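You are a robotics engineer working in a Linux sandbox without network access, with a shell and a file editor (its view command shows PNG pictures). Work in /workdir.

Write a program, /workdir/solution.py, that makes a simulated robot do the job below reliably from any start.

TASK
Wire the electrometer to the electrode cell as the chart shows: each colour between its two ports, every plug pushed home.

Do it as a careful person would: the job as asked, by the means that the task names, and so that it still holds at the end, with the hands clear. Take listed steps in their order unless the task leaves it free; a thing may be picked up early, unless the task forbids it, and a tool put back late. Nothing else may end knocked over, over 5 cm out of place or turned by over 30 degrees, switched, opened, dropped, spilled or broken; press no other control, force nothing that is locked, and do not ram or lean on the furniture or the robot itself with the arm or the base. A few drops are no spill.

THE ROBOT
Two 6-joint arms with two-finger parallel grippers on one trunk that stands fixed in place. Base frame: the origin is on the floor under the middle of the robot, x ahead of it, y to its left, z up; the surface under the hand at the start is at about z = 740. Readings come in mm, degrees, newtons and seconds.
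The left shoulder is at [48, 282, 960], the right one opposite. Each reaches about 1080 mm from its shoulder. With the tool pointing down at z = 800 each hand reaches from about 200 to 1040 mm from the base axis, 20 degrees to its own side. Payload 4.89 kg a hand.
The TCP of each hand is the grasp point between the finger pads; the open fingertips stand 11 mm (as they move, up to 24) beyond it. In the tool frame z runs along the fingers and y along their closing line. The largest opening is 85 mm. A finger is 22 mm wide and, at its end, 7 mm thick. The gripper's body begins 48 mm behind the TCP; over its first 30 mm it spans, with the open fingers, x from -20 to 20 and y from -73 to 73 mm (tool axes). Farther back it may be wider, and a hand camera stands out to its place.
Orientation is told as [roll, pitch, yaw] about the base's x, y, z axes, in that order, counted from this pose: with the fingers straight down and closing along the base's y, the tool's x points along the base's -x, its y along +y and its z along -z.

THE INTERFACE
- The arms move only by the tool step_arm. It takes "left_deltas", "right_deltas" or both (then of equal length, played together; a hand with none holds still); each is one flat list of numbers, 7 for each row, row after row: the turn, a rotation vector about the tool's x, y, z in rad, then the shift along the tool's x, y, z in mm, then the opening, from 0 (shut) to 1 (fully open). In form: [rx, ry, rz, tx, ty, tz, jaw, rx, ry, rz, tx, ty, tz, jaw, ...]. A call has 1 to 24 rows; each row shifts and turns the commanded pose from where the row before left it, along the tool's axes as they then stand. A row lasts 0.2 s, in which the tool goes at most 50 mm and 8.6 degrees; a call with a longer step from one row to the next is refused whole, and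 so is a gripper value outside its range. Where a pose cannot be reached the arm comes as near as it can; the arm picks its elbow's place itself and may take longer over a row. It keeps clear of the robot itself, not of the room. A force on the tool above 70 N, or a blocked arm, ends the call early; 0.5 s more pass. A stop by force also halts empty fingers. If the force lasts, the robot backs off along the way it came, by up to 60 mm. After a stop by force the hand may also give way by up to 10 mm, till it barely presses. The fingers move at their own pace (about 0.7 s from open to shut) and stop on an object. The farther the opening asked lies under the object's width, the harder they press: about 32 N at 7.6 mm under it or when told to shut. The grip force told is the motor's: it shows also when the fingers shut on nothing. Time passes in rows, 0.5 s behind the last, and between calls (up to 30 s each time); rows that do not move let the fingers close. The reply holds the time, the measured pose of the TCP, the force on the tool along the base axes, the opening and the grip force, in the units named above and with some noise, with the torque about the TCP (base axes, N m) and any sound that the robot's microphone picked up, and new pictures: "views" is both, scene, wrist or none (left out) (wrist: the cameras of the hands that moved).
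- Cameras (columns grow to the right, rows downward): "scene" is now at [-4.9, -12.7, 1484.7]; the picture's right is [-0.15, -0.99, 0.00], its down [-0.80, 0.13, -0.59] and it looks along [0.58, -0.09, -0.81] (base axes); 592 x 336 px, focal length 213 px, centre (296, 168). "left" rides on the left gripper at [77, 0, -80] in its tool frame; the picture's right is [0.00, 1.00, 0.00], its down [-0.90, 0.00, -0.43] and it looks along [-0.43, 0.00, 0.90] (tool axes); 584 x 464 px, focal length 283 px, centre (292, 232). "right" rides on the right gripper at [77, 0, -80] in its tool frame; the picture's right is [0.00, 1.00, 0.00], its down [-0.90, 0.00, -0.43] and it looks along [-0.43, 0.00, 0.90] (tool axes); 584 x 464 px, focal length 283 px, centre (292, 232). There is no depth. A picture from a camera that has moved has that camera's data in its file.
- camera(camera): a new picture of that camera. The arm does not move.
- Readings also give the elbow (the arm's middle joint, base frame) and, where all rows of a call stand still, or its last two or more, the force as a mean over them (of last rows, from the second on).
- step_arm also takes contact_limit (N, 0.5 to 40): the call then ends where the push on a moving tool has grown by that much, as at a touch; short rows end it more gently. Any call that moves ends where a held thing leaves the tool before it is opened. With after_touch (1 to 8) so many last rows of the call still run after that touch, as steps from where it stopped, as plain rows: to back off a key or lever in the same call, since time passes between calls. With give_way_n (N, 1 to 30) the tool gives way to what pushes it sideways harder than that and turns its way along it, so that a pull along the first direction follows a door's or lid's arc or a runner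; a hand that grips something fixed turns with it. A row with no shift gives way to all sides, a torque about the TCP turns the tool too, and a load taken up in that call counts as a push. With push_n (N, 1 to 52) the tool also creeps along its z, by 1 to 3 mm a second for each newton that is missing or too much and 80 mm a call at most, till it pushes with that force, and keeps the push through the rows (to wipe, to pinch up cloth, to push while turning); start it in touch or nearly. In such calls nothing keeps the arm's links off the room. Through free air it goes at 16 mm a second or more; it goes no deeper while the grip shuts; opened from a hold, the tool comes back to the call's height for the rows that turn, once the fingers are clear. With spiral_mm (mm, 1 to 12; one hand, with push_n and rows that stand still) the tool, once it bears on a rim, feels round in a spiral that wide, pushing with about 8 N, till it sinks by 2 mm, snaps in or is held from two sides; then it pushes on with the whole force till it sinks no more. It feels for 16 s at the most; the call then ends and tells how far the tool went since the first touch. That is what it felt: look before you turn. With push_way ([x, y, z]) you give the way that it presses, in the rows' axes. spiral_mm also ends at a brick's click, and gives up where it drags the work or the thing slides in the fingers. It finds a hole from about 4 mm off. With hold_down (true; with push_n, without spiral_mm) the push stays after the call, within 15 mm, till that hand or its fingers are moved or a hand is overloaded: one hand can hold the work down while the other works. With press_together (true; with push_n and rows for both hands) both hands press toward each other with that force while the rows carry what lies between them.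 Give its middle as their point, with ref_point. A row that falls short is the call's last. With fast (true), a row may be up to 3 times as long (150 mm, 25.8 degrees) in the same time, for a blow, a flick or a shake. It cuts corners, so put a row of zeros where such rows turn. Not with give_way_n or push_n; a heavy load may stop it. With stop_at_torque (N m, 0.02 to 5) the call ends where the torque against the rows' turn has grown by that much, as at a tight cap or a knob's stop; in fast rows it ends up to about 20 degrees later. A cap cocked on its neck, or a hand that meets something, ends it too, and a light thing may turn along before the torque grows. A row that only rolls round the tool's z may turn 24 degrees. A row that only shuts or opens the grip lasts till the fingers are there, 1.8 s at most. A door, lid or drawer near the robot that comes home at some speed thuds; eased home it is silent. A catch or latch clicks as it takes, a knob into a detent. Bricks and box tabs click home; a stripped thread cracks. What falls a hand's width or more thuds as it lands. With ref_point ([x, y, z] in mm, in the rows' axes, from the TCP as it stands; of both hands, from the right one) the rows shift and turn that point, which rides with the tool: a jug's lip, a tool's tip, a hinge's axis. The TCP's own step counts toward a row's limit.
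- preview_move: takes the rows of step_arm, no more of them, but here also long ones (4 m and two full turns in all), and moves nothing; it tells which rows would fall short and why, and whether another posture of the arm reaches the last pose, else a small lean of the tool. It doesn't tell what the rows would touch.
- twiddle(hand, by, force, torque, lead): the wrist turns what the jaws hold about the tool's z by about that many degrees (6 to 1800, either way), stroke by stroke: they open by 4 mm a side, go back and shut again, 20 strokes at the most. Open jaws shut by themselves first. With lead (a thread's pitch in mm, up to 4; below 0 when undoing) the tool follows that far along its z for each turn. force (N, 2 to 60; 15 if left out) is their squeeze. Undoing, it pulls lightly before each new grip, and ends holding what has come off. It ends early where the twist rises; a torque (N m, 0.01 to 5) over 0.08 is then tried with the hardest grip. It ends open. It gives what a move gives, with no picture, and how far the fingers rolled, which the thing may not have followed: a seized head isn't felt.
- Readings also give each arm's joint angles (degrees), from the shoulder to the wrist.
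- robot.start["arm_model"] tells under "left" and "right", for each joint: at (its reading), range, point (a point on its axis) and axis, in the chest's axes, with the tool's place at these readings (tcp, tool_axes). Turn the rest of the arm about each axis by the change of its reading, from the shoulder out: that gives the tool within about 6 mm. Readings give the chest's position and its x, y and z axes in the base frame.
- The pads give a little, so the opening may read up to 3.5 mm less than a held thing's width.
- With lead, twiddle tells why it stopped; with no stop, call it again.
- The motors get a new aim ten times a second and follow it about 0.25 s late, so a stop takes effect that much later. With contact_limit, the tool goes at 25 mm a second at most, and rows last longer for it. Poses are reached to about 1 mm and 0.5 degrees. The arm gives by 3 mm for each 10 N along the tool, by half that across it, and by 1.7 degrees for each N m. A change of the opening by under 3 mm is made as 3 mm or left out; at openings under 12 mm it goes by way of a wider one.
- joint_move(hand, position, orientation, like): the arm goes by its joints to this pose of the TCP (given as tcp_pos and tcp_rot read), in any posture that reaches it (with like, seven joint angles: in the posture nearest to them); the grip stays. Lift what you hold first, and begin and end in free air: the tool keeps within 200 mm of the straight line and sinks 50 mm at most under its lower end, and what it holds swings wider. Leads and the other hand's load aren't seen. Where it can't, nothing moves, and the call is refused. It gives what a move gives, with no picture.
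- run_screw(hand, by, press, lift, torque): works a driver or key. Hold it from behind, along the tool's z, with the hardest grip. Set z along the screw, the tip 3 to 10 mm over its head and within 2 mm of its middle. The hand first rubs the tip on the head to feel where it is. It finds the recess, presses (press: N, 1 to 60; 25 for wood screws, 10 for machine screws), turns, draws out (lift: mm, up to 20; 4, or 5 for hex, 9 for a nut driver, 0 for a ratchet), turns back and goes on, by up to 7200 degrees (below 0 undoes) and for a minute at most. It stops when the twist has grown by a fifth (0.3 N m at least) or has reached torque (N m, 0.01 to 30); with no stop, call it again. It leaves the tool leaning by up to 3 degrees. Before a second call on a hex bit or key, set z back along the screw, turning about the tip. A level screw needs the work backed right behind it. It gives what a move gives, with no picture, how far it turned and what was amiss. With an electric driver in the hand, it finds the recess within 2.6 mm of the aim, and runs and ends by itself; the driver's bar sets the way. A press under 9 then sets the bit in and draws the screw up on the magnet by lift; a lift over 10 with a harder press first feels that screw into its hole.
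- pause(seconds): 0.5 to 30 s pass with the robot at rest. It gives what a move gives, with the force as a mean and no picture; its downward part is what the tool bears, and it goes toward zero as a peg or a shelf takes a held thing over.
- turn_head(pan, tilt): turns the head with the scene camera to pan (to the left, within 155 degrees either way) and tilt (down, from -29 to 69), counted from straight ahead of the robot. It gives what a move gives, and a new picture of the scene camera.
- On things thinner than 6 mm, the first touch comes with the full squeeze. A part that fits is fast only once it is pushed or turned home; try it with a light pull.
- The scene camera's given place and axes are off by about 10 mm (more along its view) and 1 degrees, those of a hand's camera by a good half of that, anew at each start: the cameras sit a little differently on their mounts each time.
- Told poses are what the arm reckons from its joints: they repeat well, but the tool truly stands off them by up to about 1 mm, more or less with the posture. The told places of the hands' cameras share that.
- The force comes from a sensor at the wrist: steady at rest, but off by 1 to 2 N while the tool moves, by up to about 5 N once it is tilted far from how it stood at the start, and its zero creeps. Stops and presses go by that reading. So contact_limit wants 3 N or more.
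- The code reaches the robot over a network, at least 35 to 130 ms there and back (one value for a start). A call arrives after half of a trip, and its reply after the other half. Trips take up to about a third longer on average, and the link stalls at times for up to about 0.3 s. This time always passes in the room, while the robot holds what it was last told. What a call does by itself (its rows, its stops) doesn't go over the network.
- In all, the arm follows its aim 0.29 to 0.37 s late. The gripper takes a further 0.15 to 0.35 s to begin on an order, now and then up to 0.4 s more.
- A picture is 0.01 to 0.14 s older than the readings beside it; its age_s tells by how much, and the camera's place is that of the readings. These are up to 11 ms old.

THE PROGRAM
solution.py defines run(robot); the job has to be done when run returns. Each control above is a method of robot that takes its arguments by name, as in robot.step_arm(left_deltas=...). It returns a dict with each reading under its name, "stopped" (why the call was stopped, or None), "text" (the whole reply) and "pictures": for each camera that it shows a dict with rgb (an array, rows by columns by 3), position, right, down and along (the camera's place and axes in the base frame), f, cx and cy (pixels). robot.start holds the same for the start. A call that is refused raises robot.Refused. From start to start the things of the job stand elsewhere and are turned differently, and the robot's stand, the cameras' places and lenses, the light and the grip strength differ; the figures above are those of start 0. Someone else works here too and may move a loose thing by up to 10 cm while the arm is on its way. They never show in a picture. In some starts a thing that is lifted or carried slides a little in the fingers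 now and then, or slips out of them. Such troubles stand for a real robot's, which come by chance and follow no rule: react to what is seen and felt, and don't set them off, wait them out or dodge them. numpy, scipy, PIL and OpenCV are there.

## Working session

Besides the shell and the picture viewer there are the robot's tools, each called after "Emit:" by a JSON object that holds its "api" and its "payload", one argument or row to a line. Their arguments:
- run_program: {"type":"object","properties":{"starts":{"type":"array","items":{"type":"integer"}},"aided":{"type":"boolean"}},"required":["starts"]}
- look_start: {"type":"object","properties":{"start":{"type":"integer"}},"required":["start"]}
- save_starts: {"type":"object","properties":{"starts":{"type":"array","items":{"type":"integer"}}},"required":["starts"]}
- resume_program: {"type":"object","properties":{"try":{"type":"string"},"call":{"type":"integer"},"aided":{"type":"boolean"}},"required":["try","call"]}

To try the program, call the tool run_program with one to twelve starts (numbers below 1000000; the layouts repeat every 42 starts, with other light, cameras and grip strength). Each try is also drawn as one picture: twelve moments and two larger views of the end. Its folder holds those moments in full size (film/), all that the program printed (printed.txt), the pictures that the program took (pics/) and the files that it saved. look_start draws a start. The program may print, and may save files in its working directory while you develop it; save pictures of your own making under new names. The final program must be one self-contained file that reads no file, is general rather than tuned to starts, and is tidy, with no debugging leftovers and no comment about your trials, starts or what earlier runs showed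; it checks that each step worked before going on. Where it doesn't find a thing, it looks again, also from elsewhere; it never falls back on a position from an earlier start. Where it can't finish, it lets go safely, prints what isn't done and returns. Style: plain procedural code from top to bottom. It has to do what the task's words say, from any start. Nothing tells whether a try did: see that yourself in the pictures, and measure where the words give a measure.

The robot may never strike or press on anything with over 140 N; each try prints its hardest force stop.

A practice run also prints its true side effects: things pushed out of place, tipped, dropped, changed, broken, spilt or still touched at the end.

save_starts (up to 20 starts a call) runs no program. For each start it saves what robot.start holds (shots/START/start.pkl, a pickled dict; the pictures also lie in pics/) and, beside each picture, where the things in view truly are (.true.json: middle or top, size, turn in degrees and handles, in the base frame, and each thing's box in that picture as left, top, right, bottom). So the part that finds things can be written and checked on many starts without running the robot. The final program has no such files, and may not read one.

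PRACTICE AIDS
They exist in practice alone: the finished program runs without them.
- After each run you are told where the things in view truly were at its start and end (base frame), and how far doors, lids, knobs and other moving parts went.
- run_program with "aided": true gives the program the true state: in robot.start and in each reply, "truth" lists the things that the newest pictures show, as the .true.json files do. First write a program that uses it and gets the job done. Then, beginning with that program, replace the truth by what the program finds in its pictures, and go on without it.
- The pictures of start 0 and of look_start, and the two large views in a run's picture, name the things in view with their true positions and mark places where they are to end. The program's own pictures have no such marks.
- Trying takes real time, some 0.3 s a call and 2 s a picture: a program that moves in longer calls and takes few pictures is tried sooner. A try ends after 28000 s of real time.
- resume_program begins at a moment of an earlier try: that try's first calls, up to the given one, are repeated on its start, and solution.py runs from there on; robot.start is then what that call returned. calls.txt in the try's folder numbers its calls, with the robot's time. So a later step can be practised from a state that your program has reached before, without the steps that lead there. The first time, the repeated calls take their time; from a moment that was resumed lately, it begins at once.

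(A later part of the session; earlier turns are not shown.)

```bash
cd /workdir && ls && wc -l src/* && cat build.sh && cat ed.py && cat src/a_head* src/b_geom*
```

```text
base.py
body1.py
body2.py
brief.sh
build.sh
calls.py
dev.py
e1.py
e2.py
e3.py
e4.py
e5.py
ed.py
ends.py
final.py
fs.py
lg.py
mkexp.py
mont.py
notes.txt
off.py
p1.py
p2.py
pics
pv.py
replay.py
rough.pkl
runs
seq.py
shots
show.py
solution.py
src
start0
steps.py
t1.py
t10.py
t11.py
t12.py
t13.py
t14.py
t15.py
t16.py
t17.py
t18.py
t19.py
t2.py
t20.py
t21.py
t22.py
t23.py
t24.py
t25.py
t26.py
t27.py
t28.py
t29.py
t3.py
t30.py
t31.py
t32.py
t33.py
t34.py
t35.py
t36.py
t4.py
t5.py
t6.py
t7.py
t8.py
t9.py
ty.py
v
   70 src/a_head.py
  311 src/b_geom.py
  133 src/c_find.py
   86 src/d_chart.py
  220 src/e_see.py
  235 src/f_plan.py
  314 src/g_act.py
   47 src/harness.py
   55 src/z_run.py
 1471 total
cd /workdir; cat src/[a-g]_*.py src/z_run.py src/harness.py > solution.py; python3 -c "import ast;ast.parse(open('/workdir/solution.py').read())"
def sub(p,a,b):
    t=open(p).read(); assert a in t,(p,a); open(p,'w').write(t.replace(a,b,1))
def between(p,a,b,new):
    t=open(p).read(); i=t.index(a); j=t.index(b,i) if b else len(t); open(p,'w').write(t[:i]+new+t[j:])
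H='src/a_head.py'; G='src/b_geom.py'; C='src/c_find.py'; D='src/d_chart.py'; E='src/e_see.py'; F='src/f_plan.py'; A='src/g_act.py'; R='src/z_run.py'
"""Wire the electrometer to the electrode cell as the chart shows.

One hand does the job.  It finds the two rows of ports, calibrates its camera on them, reads
the chart and the port labels, and then takes the plugs one by one from the bench to their ports.

Places are given in the bench frame, in mm: the origin is on the bench top, midway between the
two boxes and in the plane of their front panels; x points into the boxes, y to the left, z up.
A pose of the hand is (x, y, z, yaw, tilt, roll); at tilt > 0 the fingers point forward.
"""
from itertools import combinations, permutations, product
from types import SimpleNamespace

import cv2
import numpy as np
from scipy.ndimage import map_coordinates
from scipy.optimize import least_squares
from scipy.spatial import ConvexHull
from scipy.spatial.transform import Rotation

# The equipment.
PITCH = 43.0
PORT_Y = np.array([side * 135.0 - k * PITCH for side in (1, -1) for k in range(-2, 3)])
PORT_Z = 38.0
PORT_RADIUS = 9.0
PLUG_RADIUS = 6.5
BODY_END = 16.0  # lengths along a plug count from the middle of its body
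RELIEF_END = -28.0
PIN_END = 34.0
PIN_LENGTH = PIN_END - BODY_END
CORD_RADIUS = 2.0
CORD_LENGTH = 520.0
HOME_GAP = 2.0  # a plug that has snapped in and seems to stand out by no more than this is home
CREEP = 0.9  # a plug that comes out by more than this afterwards is pushed again
GAP_BIAS = 1.5  # how much deeper than it is a plug in a port seems from above
COLOURS = ("red", "green", "blue", "yellow", "white")
HUES = {"red": (2, 0.98), "green": (132, 0.52), "blue": (-138, 0.74), "yellow": (48, 0.88)}  # hue and strength
LABEL_RISE = 22.0
CHART_PLACE = np.array([207.0, 0.0, 232.0])  # where to look for the chart, which stands behind the boxes
CHART_DOWN = np.array([-0.196, 0.0, -0.981])
CHART_ROW = 43.3
CHART_LINE = 159.0
WORD_OFFSET = 67.0  # from the end of a line on the chart to the middle of its word
BOX_END = 243.0
BENCH_EDGE = -240.0
MAP_CORNER = np.array([-270.0, -420.0])
MAP_SIZE = (890, 330)

# The robot.
BENCH_HEIGHT = 740.0
FULL_OPENING = 85.0
GRIP_OPENING = 21.0
SQUEEZE = 5.0  # the opening asked for a plug: a full grip on it, and none on a cord should it slip out
SNAG = 12.0  # the pull, in N, at which a cord counts as caught
TRAVEL_HEIGHT = 95.0
OVER_BOXES = 135.0
CARRY_HEIGHT = 62.0
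HOVER = 42.0
STANDOFF = 8.0  # from the tip of a carried plug to its port
ROUNDS = 80
SEARCH = [(0, 0), (0, 4.5), (0, -4.5), (0, 9), (0, -9), (4, 0), (-4, 0)]  # where to feel for a port, aside and up
FINGERTIP = 23.5  # how far the nearly shut fingers stand beyond the TCP
TOOL_DOWN = np.diag([-1.0, 1.0, -1.0])
JOINTS = [0, 1, 3, 4, 5, 6]
X, Y, Z = np.eye(3)


class Stuck(Exception):
    """The job cannot be carried on."""


# ---------------------------------------------------------------- geometry and motion

def heading(yaw):
    return np.array([np.cos(np.radians(yaw)), np.sin(np.radians(yaw)), 0.0])


def wrap(angle):
    return (angle + 180.0) % 360.0 - 180.0


def spin(yaw):
    return Rotation.from_euler("z", yaw, degrees=True).as_matrix()


def tool_axes(yaw, tilt, roll):
    return Rotation.from_euler("xyz", [roll, -tilt, yaw], degrees=True).as_matrix() @ TOOL_DOWN


def to_base(s, pose):
    return s.origin + spin(s.yaw) @ np.array(pose[:3], float), spin(s.yaw) @ tool_axes(*pose[3:])


def told_pose(reply, hand):
    roll, pitch, yaw = reply[hand + "_tcp_rot"]
    return np.array(reply[hand + "_tcp_pos"], float), tool_axes(yaw, -pitch, roll)


def hand_place(s):
    """The measured place and axes of the tool in the bench frame."""
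    place, axes = told_pose(s.reply, s.hand)
    return spin(-s.yaw) @ (place - s.origin), spin(-s.yaw) @ axes


def hand_pose(s):
    place, axes = hand_place(s)
    roll, pitch, yaw = Rotation.from_matrix(axes @ TOOL_DOWN).as_euler("xyz", degrees=True)
    return np.r_[place, s.pose[3] + wrap(yaw - s.pose[3]), -pitch, roll]


def hand_force(s):
    return spin(-s.yaw) @ np.array(s.reply[s.hand + "_wrist_force"], float)


def grip_width(s):
    return s.reply[s.hand + "_grip_width"]


def take_hand(s, hand):
    """Make this hand the one that the moves are for."""
    s.hand = hand
    s.aim = told_pose(s.reply, hand)
    s.opening = min(grip_width(s), FULL_OPENING)
    s.pose = np.zeros(6)
    s.pose = hand_pose(s)


def set_frame(s, shift, turn):
    """Move the bench frame by a shift and a turn given in its present axes."""
    s.origin = s.origin + spin(s.yaw) @ shift
    s.yaw += turn
    s.pose = np.r_[spin(-turn) @ (s.pose[:3] - shift), s.pose[3] - turn, s.pose[4:]]


def move(s, *poses, opening=None, pace=45.0, rest=0, look=False, touching=False, trim=0.4, **options):
    """Go through the poses at pace mm a row, then stand still for rest rows.

    Returns whether the hand went all the way.  With look, s.view is a new picture.  Unless the hand
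    is touching, the share trim of the arm's drift is made up for in the next move.
    """
    if opening is not None:
        s.opening = opening
    path = []
    for pose in poses:
        way = np.array(pose, float) - s.pose
        count = int(max(1, np.ceil(np.linalg.norm(way[:3]) / pace), np.ceil(np.linalg.norm(way[3:]) / 7.5)))
        path += [s.pose + way * (k + 1) / count for k in range(count)]
        s.pose = path[-1]
    path += [s.pose] * rest
    for first in range(0, len(path), 24):
        rows = []
        for pose in path[first:first + 24]:
            place, axes = to_base(s, pose)
            rows += [*Rotation.from_matrix(s.aim[1].T @ axes).as_rotvec(), *(s.aim[1].T @ (place - s.aim[0])),
                     s.opening / FULL_OPENING]
            s.aim = place, axes
        if look and first + 24 >= len(path):
            options["views"] = "wrist"
        s.reply = s.robot.step_arm(**{s.hand + "_deltas": [float(v) for v in rows]}, **options)
        s.heard += [line for line in s.reply["text"].splitlines() if line.startswith("heard")]
        if any("rip" in sound.replace(",", " ").split() for sound in s.heard[-1:]):
            s.heard = []
            raise Stuck("a cord has torn")
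        cut_short = s.reply["stopped"] or "out of reach" in s.reply["text"]
        if cut_short:
            break
    place, axes = told_pose(s.reply, s.hand)
    miss = place - s.aim[0]
    twist = Rotation.from_matrix(s.aim[1].T @ axes).as_rotvec()
    arrived = not cut_short and (touching or (np.linalg.norm(miss) < 4 and np.linalg.norm(twist) < 0.03))
    if not arrived:
        s.aim = place, axes
        s.pose = hand_pose(s)
    elif not touching:
        miss, twist = np.clip(miss, -2, 2), np.clip(twist, -0.01, 0.01)
        s.aim = s.aim[0] + trim * miss, s.aim[1] @ Rotation.from_rotvec(trim * twist).as_matrix()
    if look:
        pictures = s.reply.get("pictures") or {}
        if s.hand not in pictures:
            pictures = s.robot.camera(camera=s.hand)["pictures"]
        s.picture = pictures[s.hand]
        s.view = make_view(s, s.picture, s.mount)
        s.view.hidden = finger_mask(s, s.view)
    return arrived


def solve_arm(s, pose, angles):
    """Joint angles that give the pose, beginning from these, and how far they miss it."""
    model = s.robot.start["arm_model"][s.hand]
    place, axes = to_base(s, pose)
    place = place - s.robot.start["chest position"]
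    angles = np.array(angles, float)
    for _ in range(40):
        turned, moved, hinges, pivots = np.eye(3), np.zeros(3), [], []
        for joint, change in zip(JOINTS, np.radians(angles - model["at"])[JOINTS]):
            axis, point = np.array(model["axis"][joint]), np.array(model["point"][joint])
            hinges.append(turned @ axis)
            pivots.append(turned @ point + moved)
            step = cv2.Rodrigues(axis * change)[0]
            moved = moved + turned @ (point - step @ point)
            turned = turned @ step
        tcp = turned @ model["tcp"] + moved
        twist = Rotation.from_matrix(axes @ np.array(model["tool_axes"]) @ turned.T).as_rotvec()
        error = np.r_[place - tcp, 200 * twist]
        if np.linalg.norm(error) < 0.5:
            break
        jacobian = np.r_[np.cross(hinges, tcp - np.array(pivots)).T, 200 * np.array(hinges).T]
        change = np.linalg.solve(jacobian.T @ jacobian + 100 * np.eye(6), jacobian.T @ error)
        angles[JOINTS] += np.degrees(change * min(1.0, 0.4 / np.abs(change).max()))
    return angles, np.linalg.norm(error)


def within_reach(s, pose):
    """The pose with its yaw counted the way that the wrist can turn, or None if out of reach."""
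    model = s.robot.start["arm_model"][s.hand]
    angles, _ = solve_arm(s, [*pose[:3], 0.0, 0.0, 0.0], model["at"])
    sense = np.sign(model["axis"][6][2])
    wrist = wrap(angles[6] + sense * pose[3])
    pose = np.r_[pose[:3], sense * (wrist - angles[6]), pose[4:]]
    angles[6] = wrist
    angles, miss = solve_arm(s, pose, angles)
    low, high = np.array(model["range"])[JOINTS].T
    inside = np.all((angles[JOINTS] > low + 2) & (angles[JOINTS] < high - 2))
    return pose if miss < 1 and inside and 12 < angles[3] < 158 and angles[1] > -42 else None


def nearest_reachable(s, pose):
    """The pose, made more upright and brought toward the middle of the bench if the arm needs that."""
    for share, pull in product((1.0, 0.6, 0.0), (0.0, 0.15, 0.3, 0.5)):
        trial = np.array(pose, float)
        trial[4:] *= share
        trial[:2] += pull * (np.array([-60.0, 0.0]) - trial[:2])
        trial = within_reach(s, trial)
        if trial is not None:
            return trial
    return np.array(pose, float)


def drawn_back(pose, distance):
    """The pose moved back along the fingers."""
    return np.r_[pose[:3] - distance * tool_axes(*pose[3:])[:, 2], pose[3:]]


def ahead(pose, distance):
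    """The pose moved toward the panels."""
    return np.r_[pose[0] + distance, pose[1:]]


def rise_clear(s):
    """The poses that take the hand up and out of the leads."""
    return [drawn_back(s.pose, TRAVEL_HEIGHT - s.pose[2])] if s.pose[2] < TRAVEL_HEIGHT - 5 else []


def shed_cord(s, twist):
    """Slacken a cord that hangs on the open hand, and twist the hand so that it springs off."""
    pull = hand_force(s)
    slack = s.pose[:3] + 70 * pull / max(np.linalg.norm(pull), 1.0)
    slack = np.r_[min(slack[0], -70), slack[1], max(slack[2], 65), s.pose[3], 0, 0]
    note(s, "shed", pull=pull, slack=slack)
    move(s, np.r_[slack[:2], max(s.pose[2], slack[2]), slack[3:]], slack, contact_limit=SNAG)
    for turn in (twist, -twist):
        move(s, nearest_reachable(s, slack + (0, 0, 0, turn, 0, 0)), contact_limit=SNAG)


def look_from(s, pose, opening=None, wary=False):
    """A picture from this pose or one near it; the hand first rises clear of the leads, and comes down from above.

    A wary hand goes slowly, and feels for cords that hang on it.
    """
    guard, detour = {"contact_limit": SNAG} if wary else {}, []
    way_in = [drawn_back(pose, OVER_BOXES - pose[2]), pose] if pose[2] < TRAVEL_HEIGHT else [pose]
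    way_in = [nearest_reachable(s, station) for station in way_in]
    for twist in (40, -70, 100, -40, 70, -100):
        if move(s, *rise_clear(s), *detour, *way_in, opening=opening, rest=1, look=True, **guard):
            break
        if "force" in (s.reply["stopped"] or ""):
            shed_cord(s, twist)
        elif not s.reply["stopped"]:
            if detour:
                break
            detour = [[-70, -60, 190, 0, 0, 0]]
    else:
        raise Stuck("a cord hangs on the hand")
    return s.view


# ---------------------------------------------------------------- pictures

def make_view(s, picture, mount=np.zeros(6)):
    """A picture with its camera in the bench frame; mount corrects the camera's place and turn."""
    axes = spin(-s.yaw) @ np.column_stack([picture["right"], picture["down"], picture["along"]])
    return SimpleNamespace(rgb=np.asarray(picture["rgb"], np.float32), f=picture["f"],
                           centre=np.array([picture["cx"], picture["cy"]]) - 0.5,
                           eye=spin(-s.yaw) @ (picture["position"] - s.origin) + axes @ mount[:3],
                           axes=axes @ cv2.Rodrigues(mount[3:])[0])


def project(view, points):
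    local = (points - view.eye) @ view.axes
    return view.centre + view.f * local[..., :2] / np.maximum(local[..., 2:], 1e-3)


def hand_size(back, opening):
    """Half the depth and half the width of the hand, so far back from its fingertips."""
    return (np.interp(back, [0, 38, 42, 68, 72, 105, 110], [11, 11, 15, 15, 20, 20, 45]),
            opening / 2 + np.interp(back, [0, 7, 30, 45, 55, 68, 90], [7, 14, 16, 33, 37, 44, 55]))


def finger_mask(s, view):
    """The pixels of a fresh picture that the hand hides."""
    place, axes = hand_place(s)
    mask = np.zeros(view.rgb.shape[:2], np.uint8)
    for side, backs in product((1, -1), ((-0.5, 7, 30), (30, 45, 55), (55, 68, 90))):
        corners = []
        for back in backs:
            depth, width = hand_size(back, grip_width(s))
            inner = grip_width(s) / 2 - 0.5 if back < 60 else 0.0
            corners += [(x, side * y, FINGERTIP - back) for x in (-depth - 1, depth + 1) for y in (inner, width + 1.5)]
        cv2.fillConvexPoly(mask, cv2.convexHull(np.int32(project(view, place + np.array(corners) @ axes.T))), 1)
    return mask > 0


def plane_map(view, corner, across, down):
    """The homography from the pixels of a plane, spanned by two steps from a corner, to the picture."""
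    lens = np.array([[view.f, 0, view.centre[0]], [0, view.f, view.centre[1]], [0, 0, 1]])
    return lens @ view.axes.T @ np.column_stack([across, down, corner - view.eye])


def flatten(view, image, corner, across, down, size, outside=0):
    """The image as it falls on a plane, size = (columns, rows) steps large."""
    return cv2.warpPerspective(image, plane_map(view, np.asarray(corner, float), across, down), size,
                               flags=cv2.INTER_LINEAR | cv2.WARP_INVERSE_MAP, borderValue=(outside,) * 4)


def blur(image, sigma):
    return cv2.GaussianBlur(image, (0, 0), sigma)


def shifted(image, columns, rows):
    """The image's values so many columns and rows away from each pixel."""
    return cv2.warpAffine(image, np.array([[1.0, 0, columns], [0, 1.0, rows]]), image.shape[::-1],
                          flags=cv2.INTER_NEAREST | cv2.WARP_INVERSE_MAP)


def peaks(score, spacing, least):
    """Rows and columns of the local maxima, the highest first."""
    rows, columns = np.nonzero((score == cv2.dilate(score, np.ones((spacing, spacing)))) & (score > least))
    order = np.argsort(-score[rows, columns])
    return list(zip(rows[order], columns[order]))


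def find_discs(view, corner, across, down, size, radius):
    """The middles of the dark discs of this radius (in steps) on a plane."""
    grey = flatten(view, view.rgb.mean(axis=2), corner, across, down, size)
    level = np.log(blur(grey, 1.0) + 8)
    slope_v, slope_u = np.gradient(level)
    strength = np.hypot(slope_u, slope_v) + 0.025
    v, u = np.mgrid[-int(radius) - 5:int(radius) + 6, -int(radius) - 5:int(radius) + 6]
    ring = np.exp(-(np.hypot(u, v) - radius) ** 2 / 4.5)
    ring /= ring.sum() * np.maximum(np.hypot(u, v), 1)
    score = cv2.filter2D(slope_u / strength, -1, ring * u) + cv2.filter2D(slope_v / strength, -1, ring * v)
    angles = np.linspace(0, 2 * np.pi, 64, endpoint=False)[:, None]
    terms = np.hstack([np.cos(angles), np.sin(angles), angles ** 0, np.cos(2 * angles), np.sin(2 * angles)])
    found = []
    for row, column in peaks(score, int(2 * radius) | 1, 0.25)[:24]:
        middle, rim = np.array([column, row], float), radius
        for _ in range(3):
            radii = rim + np.linspace(-4, 4, 33)
            spokes = [middle[1] + np.sin(angles) * radii, middle[0] + np.cos(angles) * radii]
            rays = map_coordinates(level, spokes, order=1)
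            rise = np.clip(np.gradient(rays, axis=1), 0, None) ** 3 + 1e-12
            edge = (rise * radii).sum(axis=1) / rise.sum(axis=1)
            weight = np.ones(len(edge))
            for _ in range(4):
                fit = np.linalg.lstsq(terms * weight[:, None], edge * weight, rcond=None)[0]
                weight = 1 / np.sqrt(1 + ((terms @ fit - edge) / 0.4) ** 2)
            middle, rim = middle + fit[:2], fit[2]
        if np.percentile(np.abs(terms @ fit - edge), 85) < 1.0 and abs(rim / radius - 1) < 0.2:
            found.append(corner + middle[0] * across + middle[1] * down)
    return np.array(found).reshape(-1, 3)
```

```bash
cd /workdir && cat src/c_find*
```

```text
# ---------------------------------------------------------------- finding the ports

def guess_bench(pictures):
    """Likely places (x, y, yaw) of the bench frame in the base frame: two rows of five dark spots under bright tops."""
    base = SimpleNamespace(origin=np.zeros(3), yaw=0.0)
    step, corner, size = 3.0, np.array([100.0, -1000.0, BENCH_HEIGHT + PORT_Z]), (350, 667)
    maps = []
    for picture in pictures:
        view = make_view(base, picture)
        grey = view.rgb.mean(axis=2)
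        ports = flatten(view, grey, corner, step * X, step * Y, size)
        level = np.log(ports + 15)
        spots = (blur(level, 13 / step) - blur(level, 4 / step)) * cv2.erode(np.uint8(ports > 0), np.ones((9, 9)))
        tops = flatten(view, grey, corner + 40 * Z, step * X, step * Y, size)
        maps.append((spots, np.log(blur(tops, 5 / step) + 15)))
    guesses = []
    for yaw in np.arange(-90.0, 91.0, 3.0):
        inward, along = heading(yaw)[:2] / step, heading(yaw + 90)[:2] / step
        total = np.zeros(size[::-1], np.float32)
        for spots, tops in maps:
            between = np.maximum(shifted(spots, *PITCH / 2 * along), shifted(spots, *-PITCH / 2 * along)).clip(0)
            bright = np.minimum(shifted(tops, *10 * inward), shifted(tops, *70 * inward)) - shifted(tops, *-14 * inward)
            port = np.clip((spots - between) / 0.08, -0.25, 1) * (0.4 + np.clip(2 * bright, 0, 0.6))
            row = sum(shifted(port, *k * PITCH * along) for k in range(-2, 3))
            row = cv2.dilate(row.clip(0) ** 2, np.ones((3, 3)))
            total += cv2.dilate(shifted(row, *PORT_Y[2] * along) + shifted(row, *PORT_Y[7] * along), np.ones((9, 9)))
        total = blur(total, 2)
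        guesses += [(total[v, u], corner[0] + step * u, corner[1] + step * v, yaw) for v, u in peaks(total, 41, 0)[:3]]
    places = []
    for _, x, y, yaw in sorted(guesses, reverse=True):
        if all(np.hypot(x - p[0], y - p[1]) > 120 or abs(yaw - p[2]) > 20 for p in places):
            places.append((x, y, yaw))
    return places[:3]


def choose_hand(s):
    """Work with the arm that stands nearer to the leads; draw the other one back to its own side."""
    corners = [to_base(s, [-150, y, 0, 0, 0, 0])[0][:2] for y in (-250, 370)]
    pivots = {hand: np.array(model["point"][0][:2]) for hand, model in s.robot.start["arm_model"].items()}
    worker, idle = sorted(pivots, key=lambda hand: max(np.linalg.norm(c - pivots[hand]) for c in corners))
    take_hand(s, idle)
    rest = [pivots[idle][0] + 340, pivots[idle][1] * 1.1, BENCH_HEIGHT + 360]
    move(s, np.r_[spin(-s.yaw) @ (rest - s.origin), s.pose[3:]])
    take_hand(s, worker)


def panel_discs(view, x=0.0):
    """The discs of a port's size on the upright plane at this x."""
    return find_discs(view, np.array([x, 340.0, 110.0]), -0.5 * Y, -0.5 * Z, (1360, 300), 2 * PORT_RADIUS)


def match_rows(view):
    """The shift and turn of the bench frame that put the most ports on discs in the view, and their number."""
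    discs = np.vstack([panel_discs(view, x) for x in (0.0, 30.0, -30.0, 60.0)])
    discs = view.eye + (discs - view.eye) * ((PORT_Z - view.eye[2]) / (discs[:, 2:] - view.eye[2]))
    spots = discs[:, 0] + 1j * discs[:, 1]
    spots = np.array([spot for k, spot in enumerate(spots) if np.abs(spots[:k] - spot).min(initial=np.inf) > 6])
    best = 0, np.zeros(3), 0.0
    for (a, b), (i, j) in product(permutations(spots, 2), combinations(range(10), 2)):
        scale = (a - b) / (1j * (PORT_Y[i] - PORT_Y[j]))
        if j - i < 3 or abs(abs(scale) - 1) > 0.08 or abs(np.angle(scale)) > 0.35:
            continue
        middle = a - scale * 1j * PORT_Y[i]
        gaps = np.abs(middle + scale * 1j * PORT_Y[:, None] - spots).min(axis=1)
        count = np.sum(np.where(gaps < 4, 1 - gaps / 40, 0))
        if count > best[0]:
            best = count, np.array([middle.real, middle.imag, 0.0]), np.degrees(np.angle(scale))
    return best


def find_bench(s):
    """Set the bench frame from the first pictures, and confirm it with a closer look."""
    pictures = list(s.robot.start["pictures"].values())
    pan, tilt = s.robot.start["head pan, tilt"]
    for turn in (0, -25, 25):
        if turn:
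            pictures = [s.robot.turn_head(pan=pan + turn, tilt=tilt)["pictures"]["scene"], s.picture]
        for x, y, yaw in guess_bench(pictures):
            s.origin, s.yaw = np.array([x, y, BENCH_HEIGHT]), yaw
            choose_hand(s)
            for pose in ([-150, 0, 260, 0, 18, 0], [-190, 40, 260, 0, 20, 0]):
                count, shift, twist = match_rows(look_from(s, pose, FULL_OPENING))
                if count > 7.2:
                    set_frame(s, shift, twist)
                    return
    raise Stuck("the ports were not found")


def port_places(boxes):
    """The ten ports, from the place and yaw of the middle port of each box."""
    return np.array([box[:3] - k * PITCH * heading(box[3] + 90) for box in boxes.reshape(2, 4) for k in range(-2, 3)])


def calibrate(s):
    """Fit the camera's mount and the places of the ports to pictures of the ports from many sides."""
    poses = [[-85, 135, 150, 0, 22, 0], [-50, 135, 100, 0, 10, 0], [-95, 30, 150, 40, 15, 0],
             [-95, -30, 150, -40, 15, 0], [-50, -135, 100, 0, 10, 0], [-85, -135, 150, 0, 22, 0],
             [-60, 0, 150, 0, 42, 0]]
    spare = [[-100, 80, 130, 20, 25, 0], [-100, -80, 130, -20, 25, 0], [-120, 0, 200, 0, 25, 0]]
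    boxes = np.array([0, PORT_Y[2], PORT_Z, 0, 0, PORT_Y[7], PORT_Z, 0])
    sightings = []

    def misses(unknown):
        ports = port_places(unknown[6:])
        errors = [(project(make_view(s, picture, unknown[:6]), ports[seen]) - pixels).ravel()
                  for picture, seen, pixels in sightings]
        return np.concatenate(errors + [unknown[:3] / 30, unknown[3:6] / 0.05, (unknown[6:] - boxes) / 100])

    for number, pose in enumerate([None] + poses + spare):
        if pose is not None:
            look_from(s, pose)
        view = make_view(s, s.picture, s.mount)
        discs = panel_discs(view)
        gaps = np.linalg.norm(project(view, port_places(boxes))[:, None] - project(view, discs), axis=2)
        scale = view.f / np.linalg.norm(port_places(boxes) - view.eye, axis=1)
        seen = np.nonzero(gaps.min(axis=1, initial=1e3) < 14 * scale)[0]
        if len(seen) >= 2:
            sightings.append((s.picture, seen, project(view, discs)[gaps.argmin(axis=1)[seen]]))
        if not sightings:
            continue
        fit = least_squares(misses, np.r_[s.mount, boxes], loss="soft_l1", f_scale=0.3, x_scale="jac")
        s.mount, boxes = fit.x[:6], fit.x[6:]
        if number >= len(poses) and len(sightings) >= len(poses) and np.percentile(np.abs(fit.fun), 80) < 1:
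            break
    else:
        raise Stuck("the camera could not be calibrated on the ports")
    ports = port_places(boxes)
    shift = ports.mean(axis=0) - PORT_Z * Z
    turn = np.degrees(np.arctan2(ports[9, 0] - ports[0, 0], ports[0, 1] - ports[9, 1]))
    set_frame(s, shift, turn)
    s.ports = (ports - shift) @ spin(turn)
```

```bash
cd /workdir && cat src/e_see*
```

```text
# ---------------------------------------------------------------- seeing the leads

def cell(points):
    """Rows and columns of places in a map of the bench."""
    return np.moveaxis(np.asarray(points)[..., :2] - MAP_CORNER, -1, 0)


def sample(image, points):
    return map_coordinates(image, cell(points), order=1)


def along_plug(place, yaw, lengths, widths=(0.0,)):
    """A grid of points laid out along and across a heading."""
    lengths, widths = np.meshgrid(lengths, widths, indexing="ij")
    return place + lengths[..., None] * heading(yaw) + widths[..., None] * heading(yaw + 90)


def map_bench(view, height=PLUG_RADIUS):
    """How strongly each colour shows at each place of a level plane, in mm steps."""
    corner = np.r_[MAP_CORNER, height]
    x, y = np.mgrid[:MAP_SIZE[1], :MAP_SIZE[0]] + MAP_CORNER[:, None, None]
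    depth = sum((value - eye) * along for value, eye, along in zip((x, y, height), view.eye, view.axes[:, 2]))
    shown = (flatten(view, np.float32(~view.hidden), corner, Y, X, MAP_SIZE) > 0.99) & (depth > 0)
    seen = shown & (x < np.where((np.abs(y) > BOX_END + 30) | (np.abs(y) < 22), 25, 5))
    rgb = blur(flatten(view, view.rgb, corner, Y, X, MAP_SIZE), 0.6)
    on_top = seen & (x > BENCH_EDGE) & (x < -20) & (np.abs(y) < 400)
    bench = np.median(rgb[on_top][::7], axis=0) + 1 if on_top.any() else np.full(3, 128.0)
    shade, grey = chroma(rgb / bench), np.float32(rgb / bench).mean(axis=2)
    plain = np.float32(seen & (np.abs(shade) < 0.2) & (x > BENCH_EDGE + 8))
    filling = (cv2.blur(plain * grey.clip(0, 1.3), (61, 61)) + 1e-3) / (cv2.blur(plain, (61, 61)) + 1e-3)
    ground = np.uint8(100 * np.where(plain, grey, filling).clip(0.3, 2.5))
    ground = blur(np.float32(cv2.dilate(cv2.medianBlur(ground, 51), np.ones((11, 11)))), 4) / 100
    shade /= (ground + grey) / 2
    tints = {}
    for colour, (hue, strength) in HUES.items():
        turned = shade * np.exp(-1j * np.radians(hue))
        tints[colour] = (turned.real - 1.2 * np.abs(turned.imag)) / strength
    headroom = np.clip(0.7 * (255 / bench.mean() / ground - 1), 0.15, 0.45)
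    tints["white"] = (grey / ground - 1.04 - 3 * (np.abs(shade) - 0.14).clip(0)) / headroom
    tints = {colour: np.float32(tint.clip(0, 1) * seen) for colour, tint in tints.items()}
    return SimpleNamespace(eye=view.eye, height=height, seen=seen, tints=tints)


def onto(bench_map, points):
    """Where points in space show in a map."""
    eye = bench_map.eye
    return eye + (points - eye) * (bench_map.height - eye[2]) / (points[..., 2:] - eye[2])


def plug_outline(bench_map, place, yaw, points):
    """How far inside a plug's outline, as the map shows it, these points of the map lie."""
    angles = np.linspace(0, 2 * np.pi, 12, endpoint=False)[:, None]
    circle = np.cos(angles) * heading(yaw + 90) + np.sin(angles) * Z
    depths = []
    for part in ((BODY_END, PLUG_RADIUS), (-BODY_END, PLUG_RADIUS)), ((-BODY_END, 4.5), (RELIEF_END, 3.0)):
        rims = onto(bench_map, np.vstack([place + length * heading(yaw) + radius * circle for length, radius in part]))
        sides = ConvexHull(rims[:, :2]).equations
        depths.append(-(points[:, :2] @ sides[:, :2].T + sides[:, 2]).max(axis=1))
    return np.maximum(*depths)


def fit_plug(bench_map, colour, place, yaw, front=27.0):
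    """The plug of this colour that lies near this place and yaw, with a score of how well it shows.

    Only its part behind the length front counts.
    """
    plug = SimpleNamespace(colour=colour, place=np.array(place, float), yaw=yaw, score=0.0, eye=bench_map.eye)
    others = [tint for name, tint in bench_map.tints.items() if name != colour]

    def misses(pose):
        depth = plug_outline(bench_map, np.r_[pose[:2], place[2]], pose[2], points) + np.tanh(pose[3])
        lack = 0.5 + 0.5 * np.tanh(depth / 1.3) - shown
        return np.r_[lack * np.where(lack > 0, 1, 0.5), pose[3]]

    for _ in range(2):
        patch = along_plug(plug.place, plug.yaw, np.arange(-27.0, front), np.arange(-13.0, 14))
        points = onto(bench_map, patch).reshape(-1, 3)
        depth = plug_outline(bench_map, plug.place, plug.yaw, points)
        clear = sample(bench_map.seen, points) & (sum(sample(tint, points) for tint in others) < 0.4)
        if np.mean(clear[depth > 0]) < 0.5 or np.mean(sample(bench_map.seen, points)[depth > 0]) < 0.8:
            return plug
        points = points[clear & (depth > -4.5)]
        shown = sample(bench_map.tints[colour], points)
        fit = least_squares(misses, np.r_[plug.place[:2], plug.yaw, 0], x_scale=[1, 1, 3, 1], ftol=1e-3, max_nfev=12)
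        plug.place, plug.yaw = np.r_[fit.x[:2], place[2]], wrap(fit.x[2])
    depth = plug_outline(bench_map, plug.place, plug.yaw, points)
    shaded = 1.2 if colour == "white" else 0.0
    rim, around = (depth > 0.8 + shaded) & (depth < 3 + shaded), depth < -1.5
    plug.score = shown @ rim / max(rim.sum(), 1) - 0.6 * shown @ around / max(around.sum(), 1)
    return plug


def plug_stencil(yaw):
    """A filter that answers to a plug of this yaw seen from above."""
    x, y = np.mgrid[-34:35, -34:35]
    length = x * heading(yaw)[0] + y * heading(yaw)[1]
    width = np.abs(y * heading(yaw)[0] - x * heading(yaw)[1])
    radius = np.interp(length, [-33, -32, RELIEF_END, -BODY_END - 1, -BODY_END, BODY_END + 1, BODY_END + 2],
                       [-9, 2, 3, 4.5, PLUG_RADIUS, PLUG_RADIUS, -1])
    inside = np.clip(radius - width + 0.5, 0, 1)
    return np.float32((2 * inside - ((width < 10.5) & (length > -32) & (length < 27))) / inside.sum())


STENCILS = [plug_stencil(yaw) for yaw in range(0, 360, 10)]


def find_plugs(bench_map, colour, seated=()):
    """All that looks like a plug of this colour on the bench, apart from those seated at the given places."""
    tint, plugs = bench_map.tints[colour].copy(), []

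    def erase(place, yaw):
        corners = onto(bench_map, along_plug(place, yaw, [RELIEF_END, BODY_END + 3], [-PLUG_RADIUS, PLUG_RADIUS]))
        cv2.fillConvexPoly(tint, np.int32(cell(corners.reshape(4, 3)[[0, 1, 3, 2]])[::-1].T.round()), 0)

    for place in seated:
        erase(place, 0.0)
    for _ in range(5):
        _, peak, _, (column, row) = cv2.minMaxLoc(blur(tint, 4))
        if peak < 0.48:
            break
        patch = cv2.getRectSubPix(tint, (97, 97), (float(column), float(row)))
        answers = np.array([cv2.matchTemplate(patch, stencil, cv2.TM_CCORR) for stencil in STENCILS])
        turn, down, across = np.unravel_index(np.argmax(answers), answers.shape)
        place = np.r_[MAP_CORNER + (row + down - 14, column + across - 14), bench_map.height]
        plug = fit_plug(bench_map, colour, place, 10.0 * turn)
        if plug.score > 0.55 and answers.max() > 0.35 and plug.place[0] > BENCH_EDGE + 3:
            plugs.append(plug)
            erase(plug.place, plug.yaw)
        cv2.circle(tint, (column, row), 7, 0, -1)
    return plugs


def broad_parts(tint):
    """What is left of a tint without the things as thin as a cord."""
    return cv2.morphologyEx(tint, cv2.MORPH_OPEN, cv2.getStructuringElement(cv2.MORPH_ELLIPSE, (9, 9)))


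def merge_maps(s, maps):
    """Set the colours and the clutter on the bench, each place from the nearest map that shows it."""
    x, y = np.mgrid[:MAP_SIZE[1], :MAP_SIZE[0]] + MAP_CORNER[:, None, None]
    ranges = [np.where(m.seen, (x - m.eye[0]) ** 2 + (y - m.eye[1]) ** 2 + m.eye[2] ** 2, 1e9) for m in maps]
    nearest = np.argmin(ranges, axis=0)
    s.tints = {colour: np.choose(nearest, [m.tints[colour] for m in maps]) for colour in COLOURS}
    sheen = broad_parts(s.tints["white"])
    s.tints["white"] -= sheen * (sheen < 0.85)
    s.clutter = blur(np.max(list(s.tints.values()), axis=0), 0.8)
    s.lumps = broad_parts(s.clutter)


def seat(s, port):
    """The place of a plug that is home in this port."""
    return s.ports[port] - BODY_END * X


def seat_gap(s, bench_map, port):
    """How far the plug in this port stands out, or None if no plug shows there."""
    plug = fit_plug(bench_map, s.wiring[port], seat(s, port) - 3 * X, 0.0, front=2.0)
    gap, aside, _ = seat(s, port) + GAP_BIAS * X - plug.place
    note(s, "gap", port=port, gap=gap, aside=aside, score=plug.score, turn=plug.yaw)
    return gap if plug.score > 0.5 and abs(aside) < 4 and abs(plug.yaw) < 15 and gap < PIN_LENGTH - 3 else None


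def look_down_on(s, place):
    """A picture from straight above a place."""
    return look_from(s, [place[0] + 75, place[1], 150, 0, 0, 0])


def survey(s, aside=0.0):
    """Look the bench over: set s.gaps for the plugs in ports, and s.loose, the plugs on the bench."""
    sides = sorted((175, -175), key=lambda y: abs(y - s.pose[1]))
    views = []
    for y in sides:
        views.append(look_from(s, [-58 - abs(aside), y + aside, 250, 0, -10, 0], GRIP_OPENING, wary=bool(s.tried)))
        note(s, "survey")
    raised = [map_bench(view, PORT_Z) for view in views] if s.gaps else []
    for port in list(s.gaps):
        gap = seat_gap(s, min(raised, key=lambda m: abs(m.eye[1] - PORT_Y[port])), port)
        if gap is None or gap > s.allowed[port]:
            gap = seat_gap(s, map_bench(look_down_on(s, (-70, PORT_Y[port])), PORT_Z), port)
        elif s.allowed[port] == HOME_GAP:
            s.allowed[port] = min(gap + CREEP, HOME_GAP)
        s.gaps[port] = gap
    s.gaps = {port: gap for port, gap in s.gaps.items() if gap is not None}
    s.maps = [map_bench(view) for view in views]
    merge_maps(s, s.maps)
    s.loose = []
    for colour in COLOURS:
        seated = [seat(s, port) - gap * X for port, gap in s.gaps.items() if s.wiring[port] == colour]
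        if len(seated) == 2:
            continue
        sightings = [plug for bench_map in s.maps for plug in find_plugs(bench_map, colour, seated)]
        plugs = []
        for plug in sorted(sightings, key=lambda p: np.linalg.norm(p.place - p.eye) / 500 - min(p.score, 0.9)):
            if all(np.abs(spin(-other.yaw) @ (plug.place - other.place) / (25, 8, 1)).max() > 1 for other in plugs):
                plugs.append(plug)
        s.loose += plugs[:2 - len(seated)]


def look_closer(s):
    """Map the bench again from right above the loose plugs, where raised cords show in their true places."""
    for plug in s.loose[:4]:
        s.maps.append(map_bench(look_down_on(s, plug.place)))
        seen = fit_plug(s.maps[-1], plug.colour, plug.place, plug.yaw)
        if seen.score > 0.55:
            plug.place, plug.yaw = seen.place, seen.yaw
    merge_maps(s, s.maps)


def trace_cord(s, colour, place, yaw):
    """Places and headings at 5 mm steps along the cord that leaves a place toward this yaw."""
    tint, turns, path, unseen = blur(s.tints[colour], 1.2), np.arange(-30.0, 31.0, 5.0), [], 0
    while unseen < 6 and len(path) < CORD_LENGTH / 5:
        shown = np.array([sample(tint, along_plug(place, yaw + turn, np.arange(3.0, 16, 2))).mean() for turn in turns])
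        yaw += turns[np.argmax(shown - np.abs(turns) / 300)]
        place = place + 5 * heading(yaw)
        unseen = 0 if sample(tint, place[None])[0] > 0.2 else unseen + 1
        path.append((np.r_[place[:2], CORD_RADIUS], yaw))
    return path[:len(path) - unseen]
```

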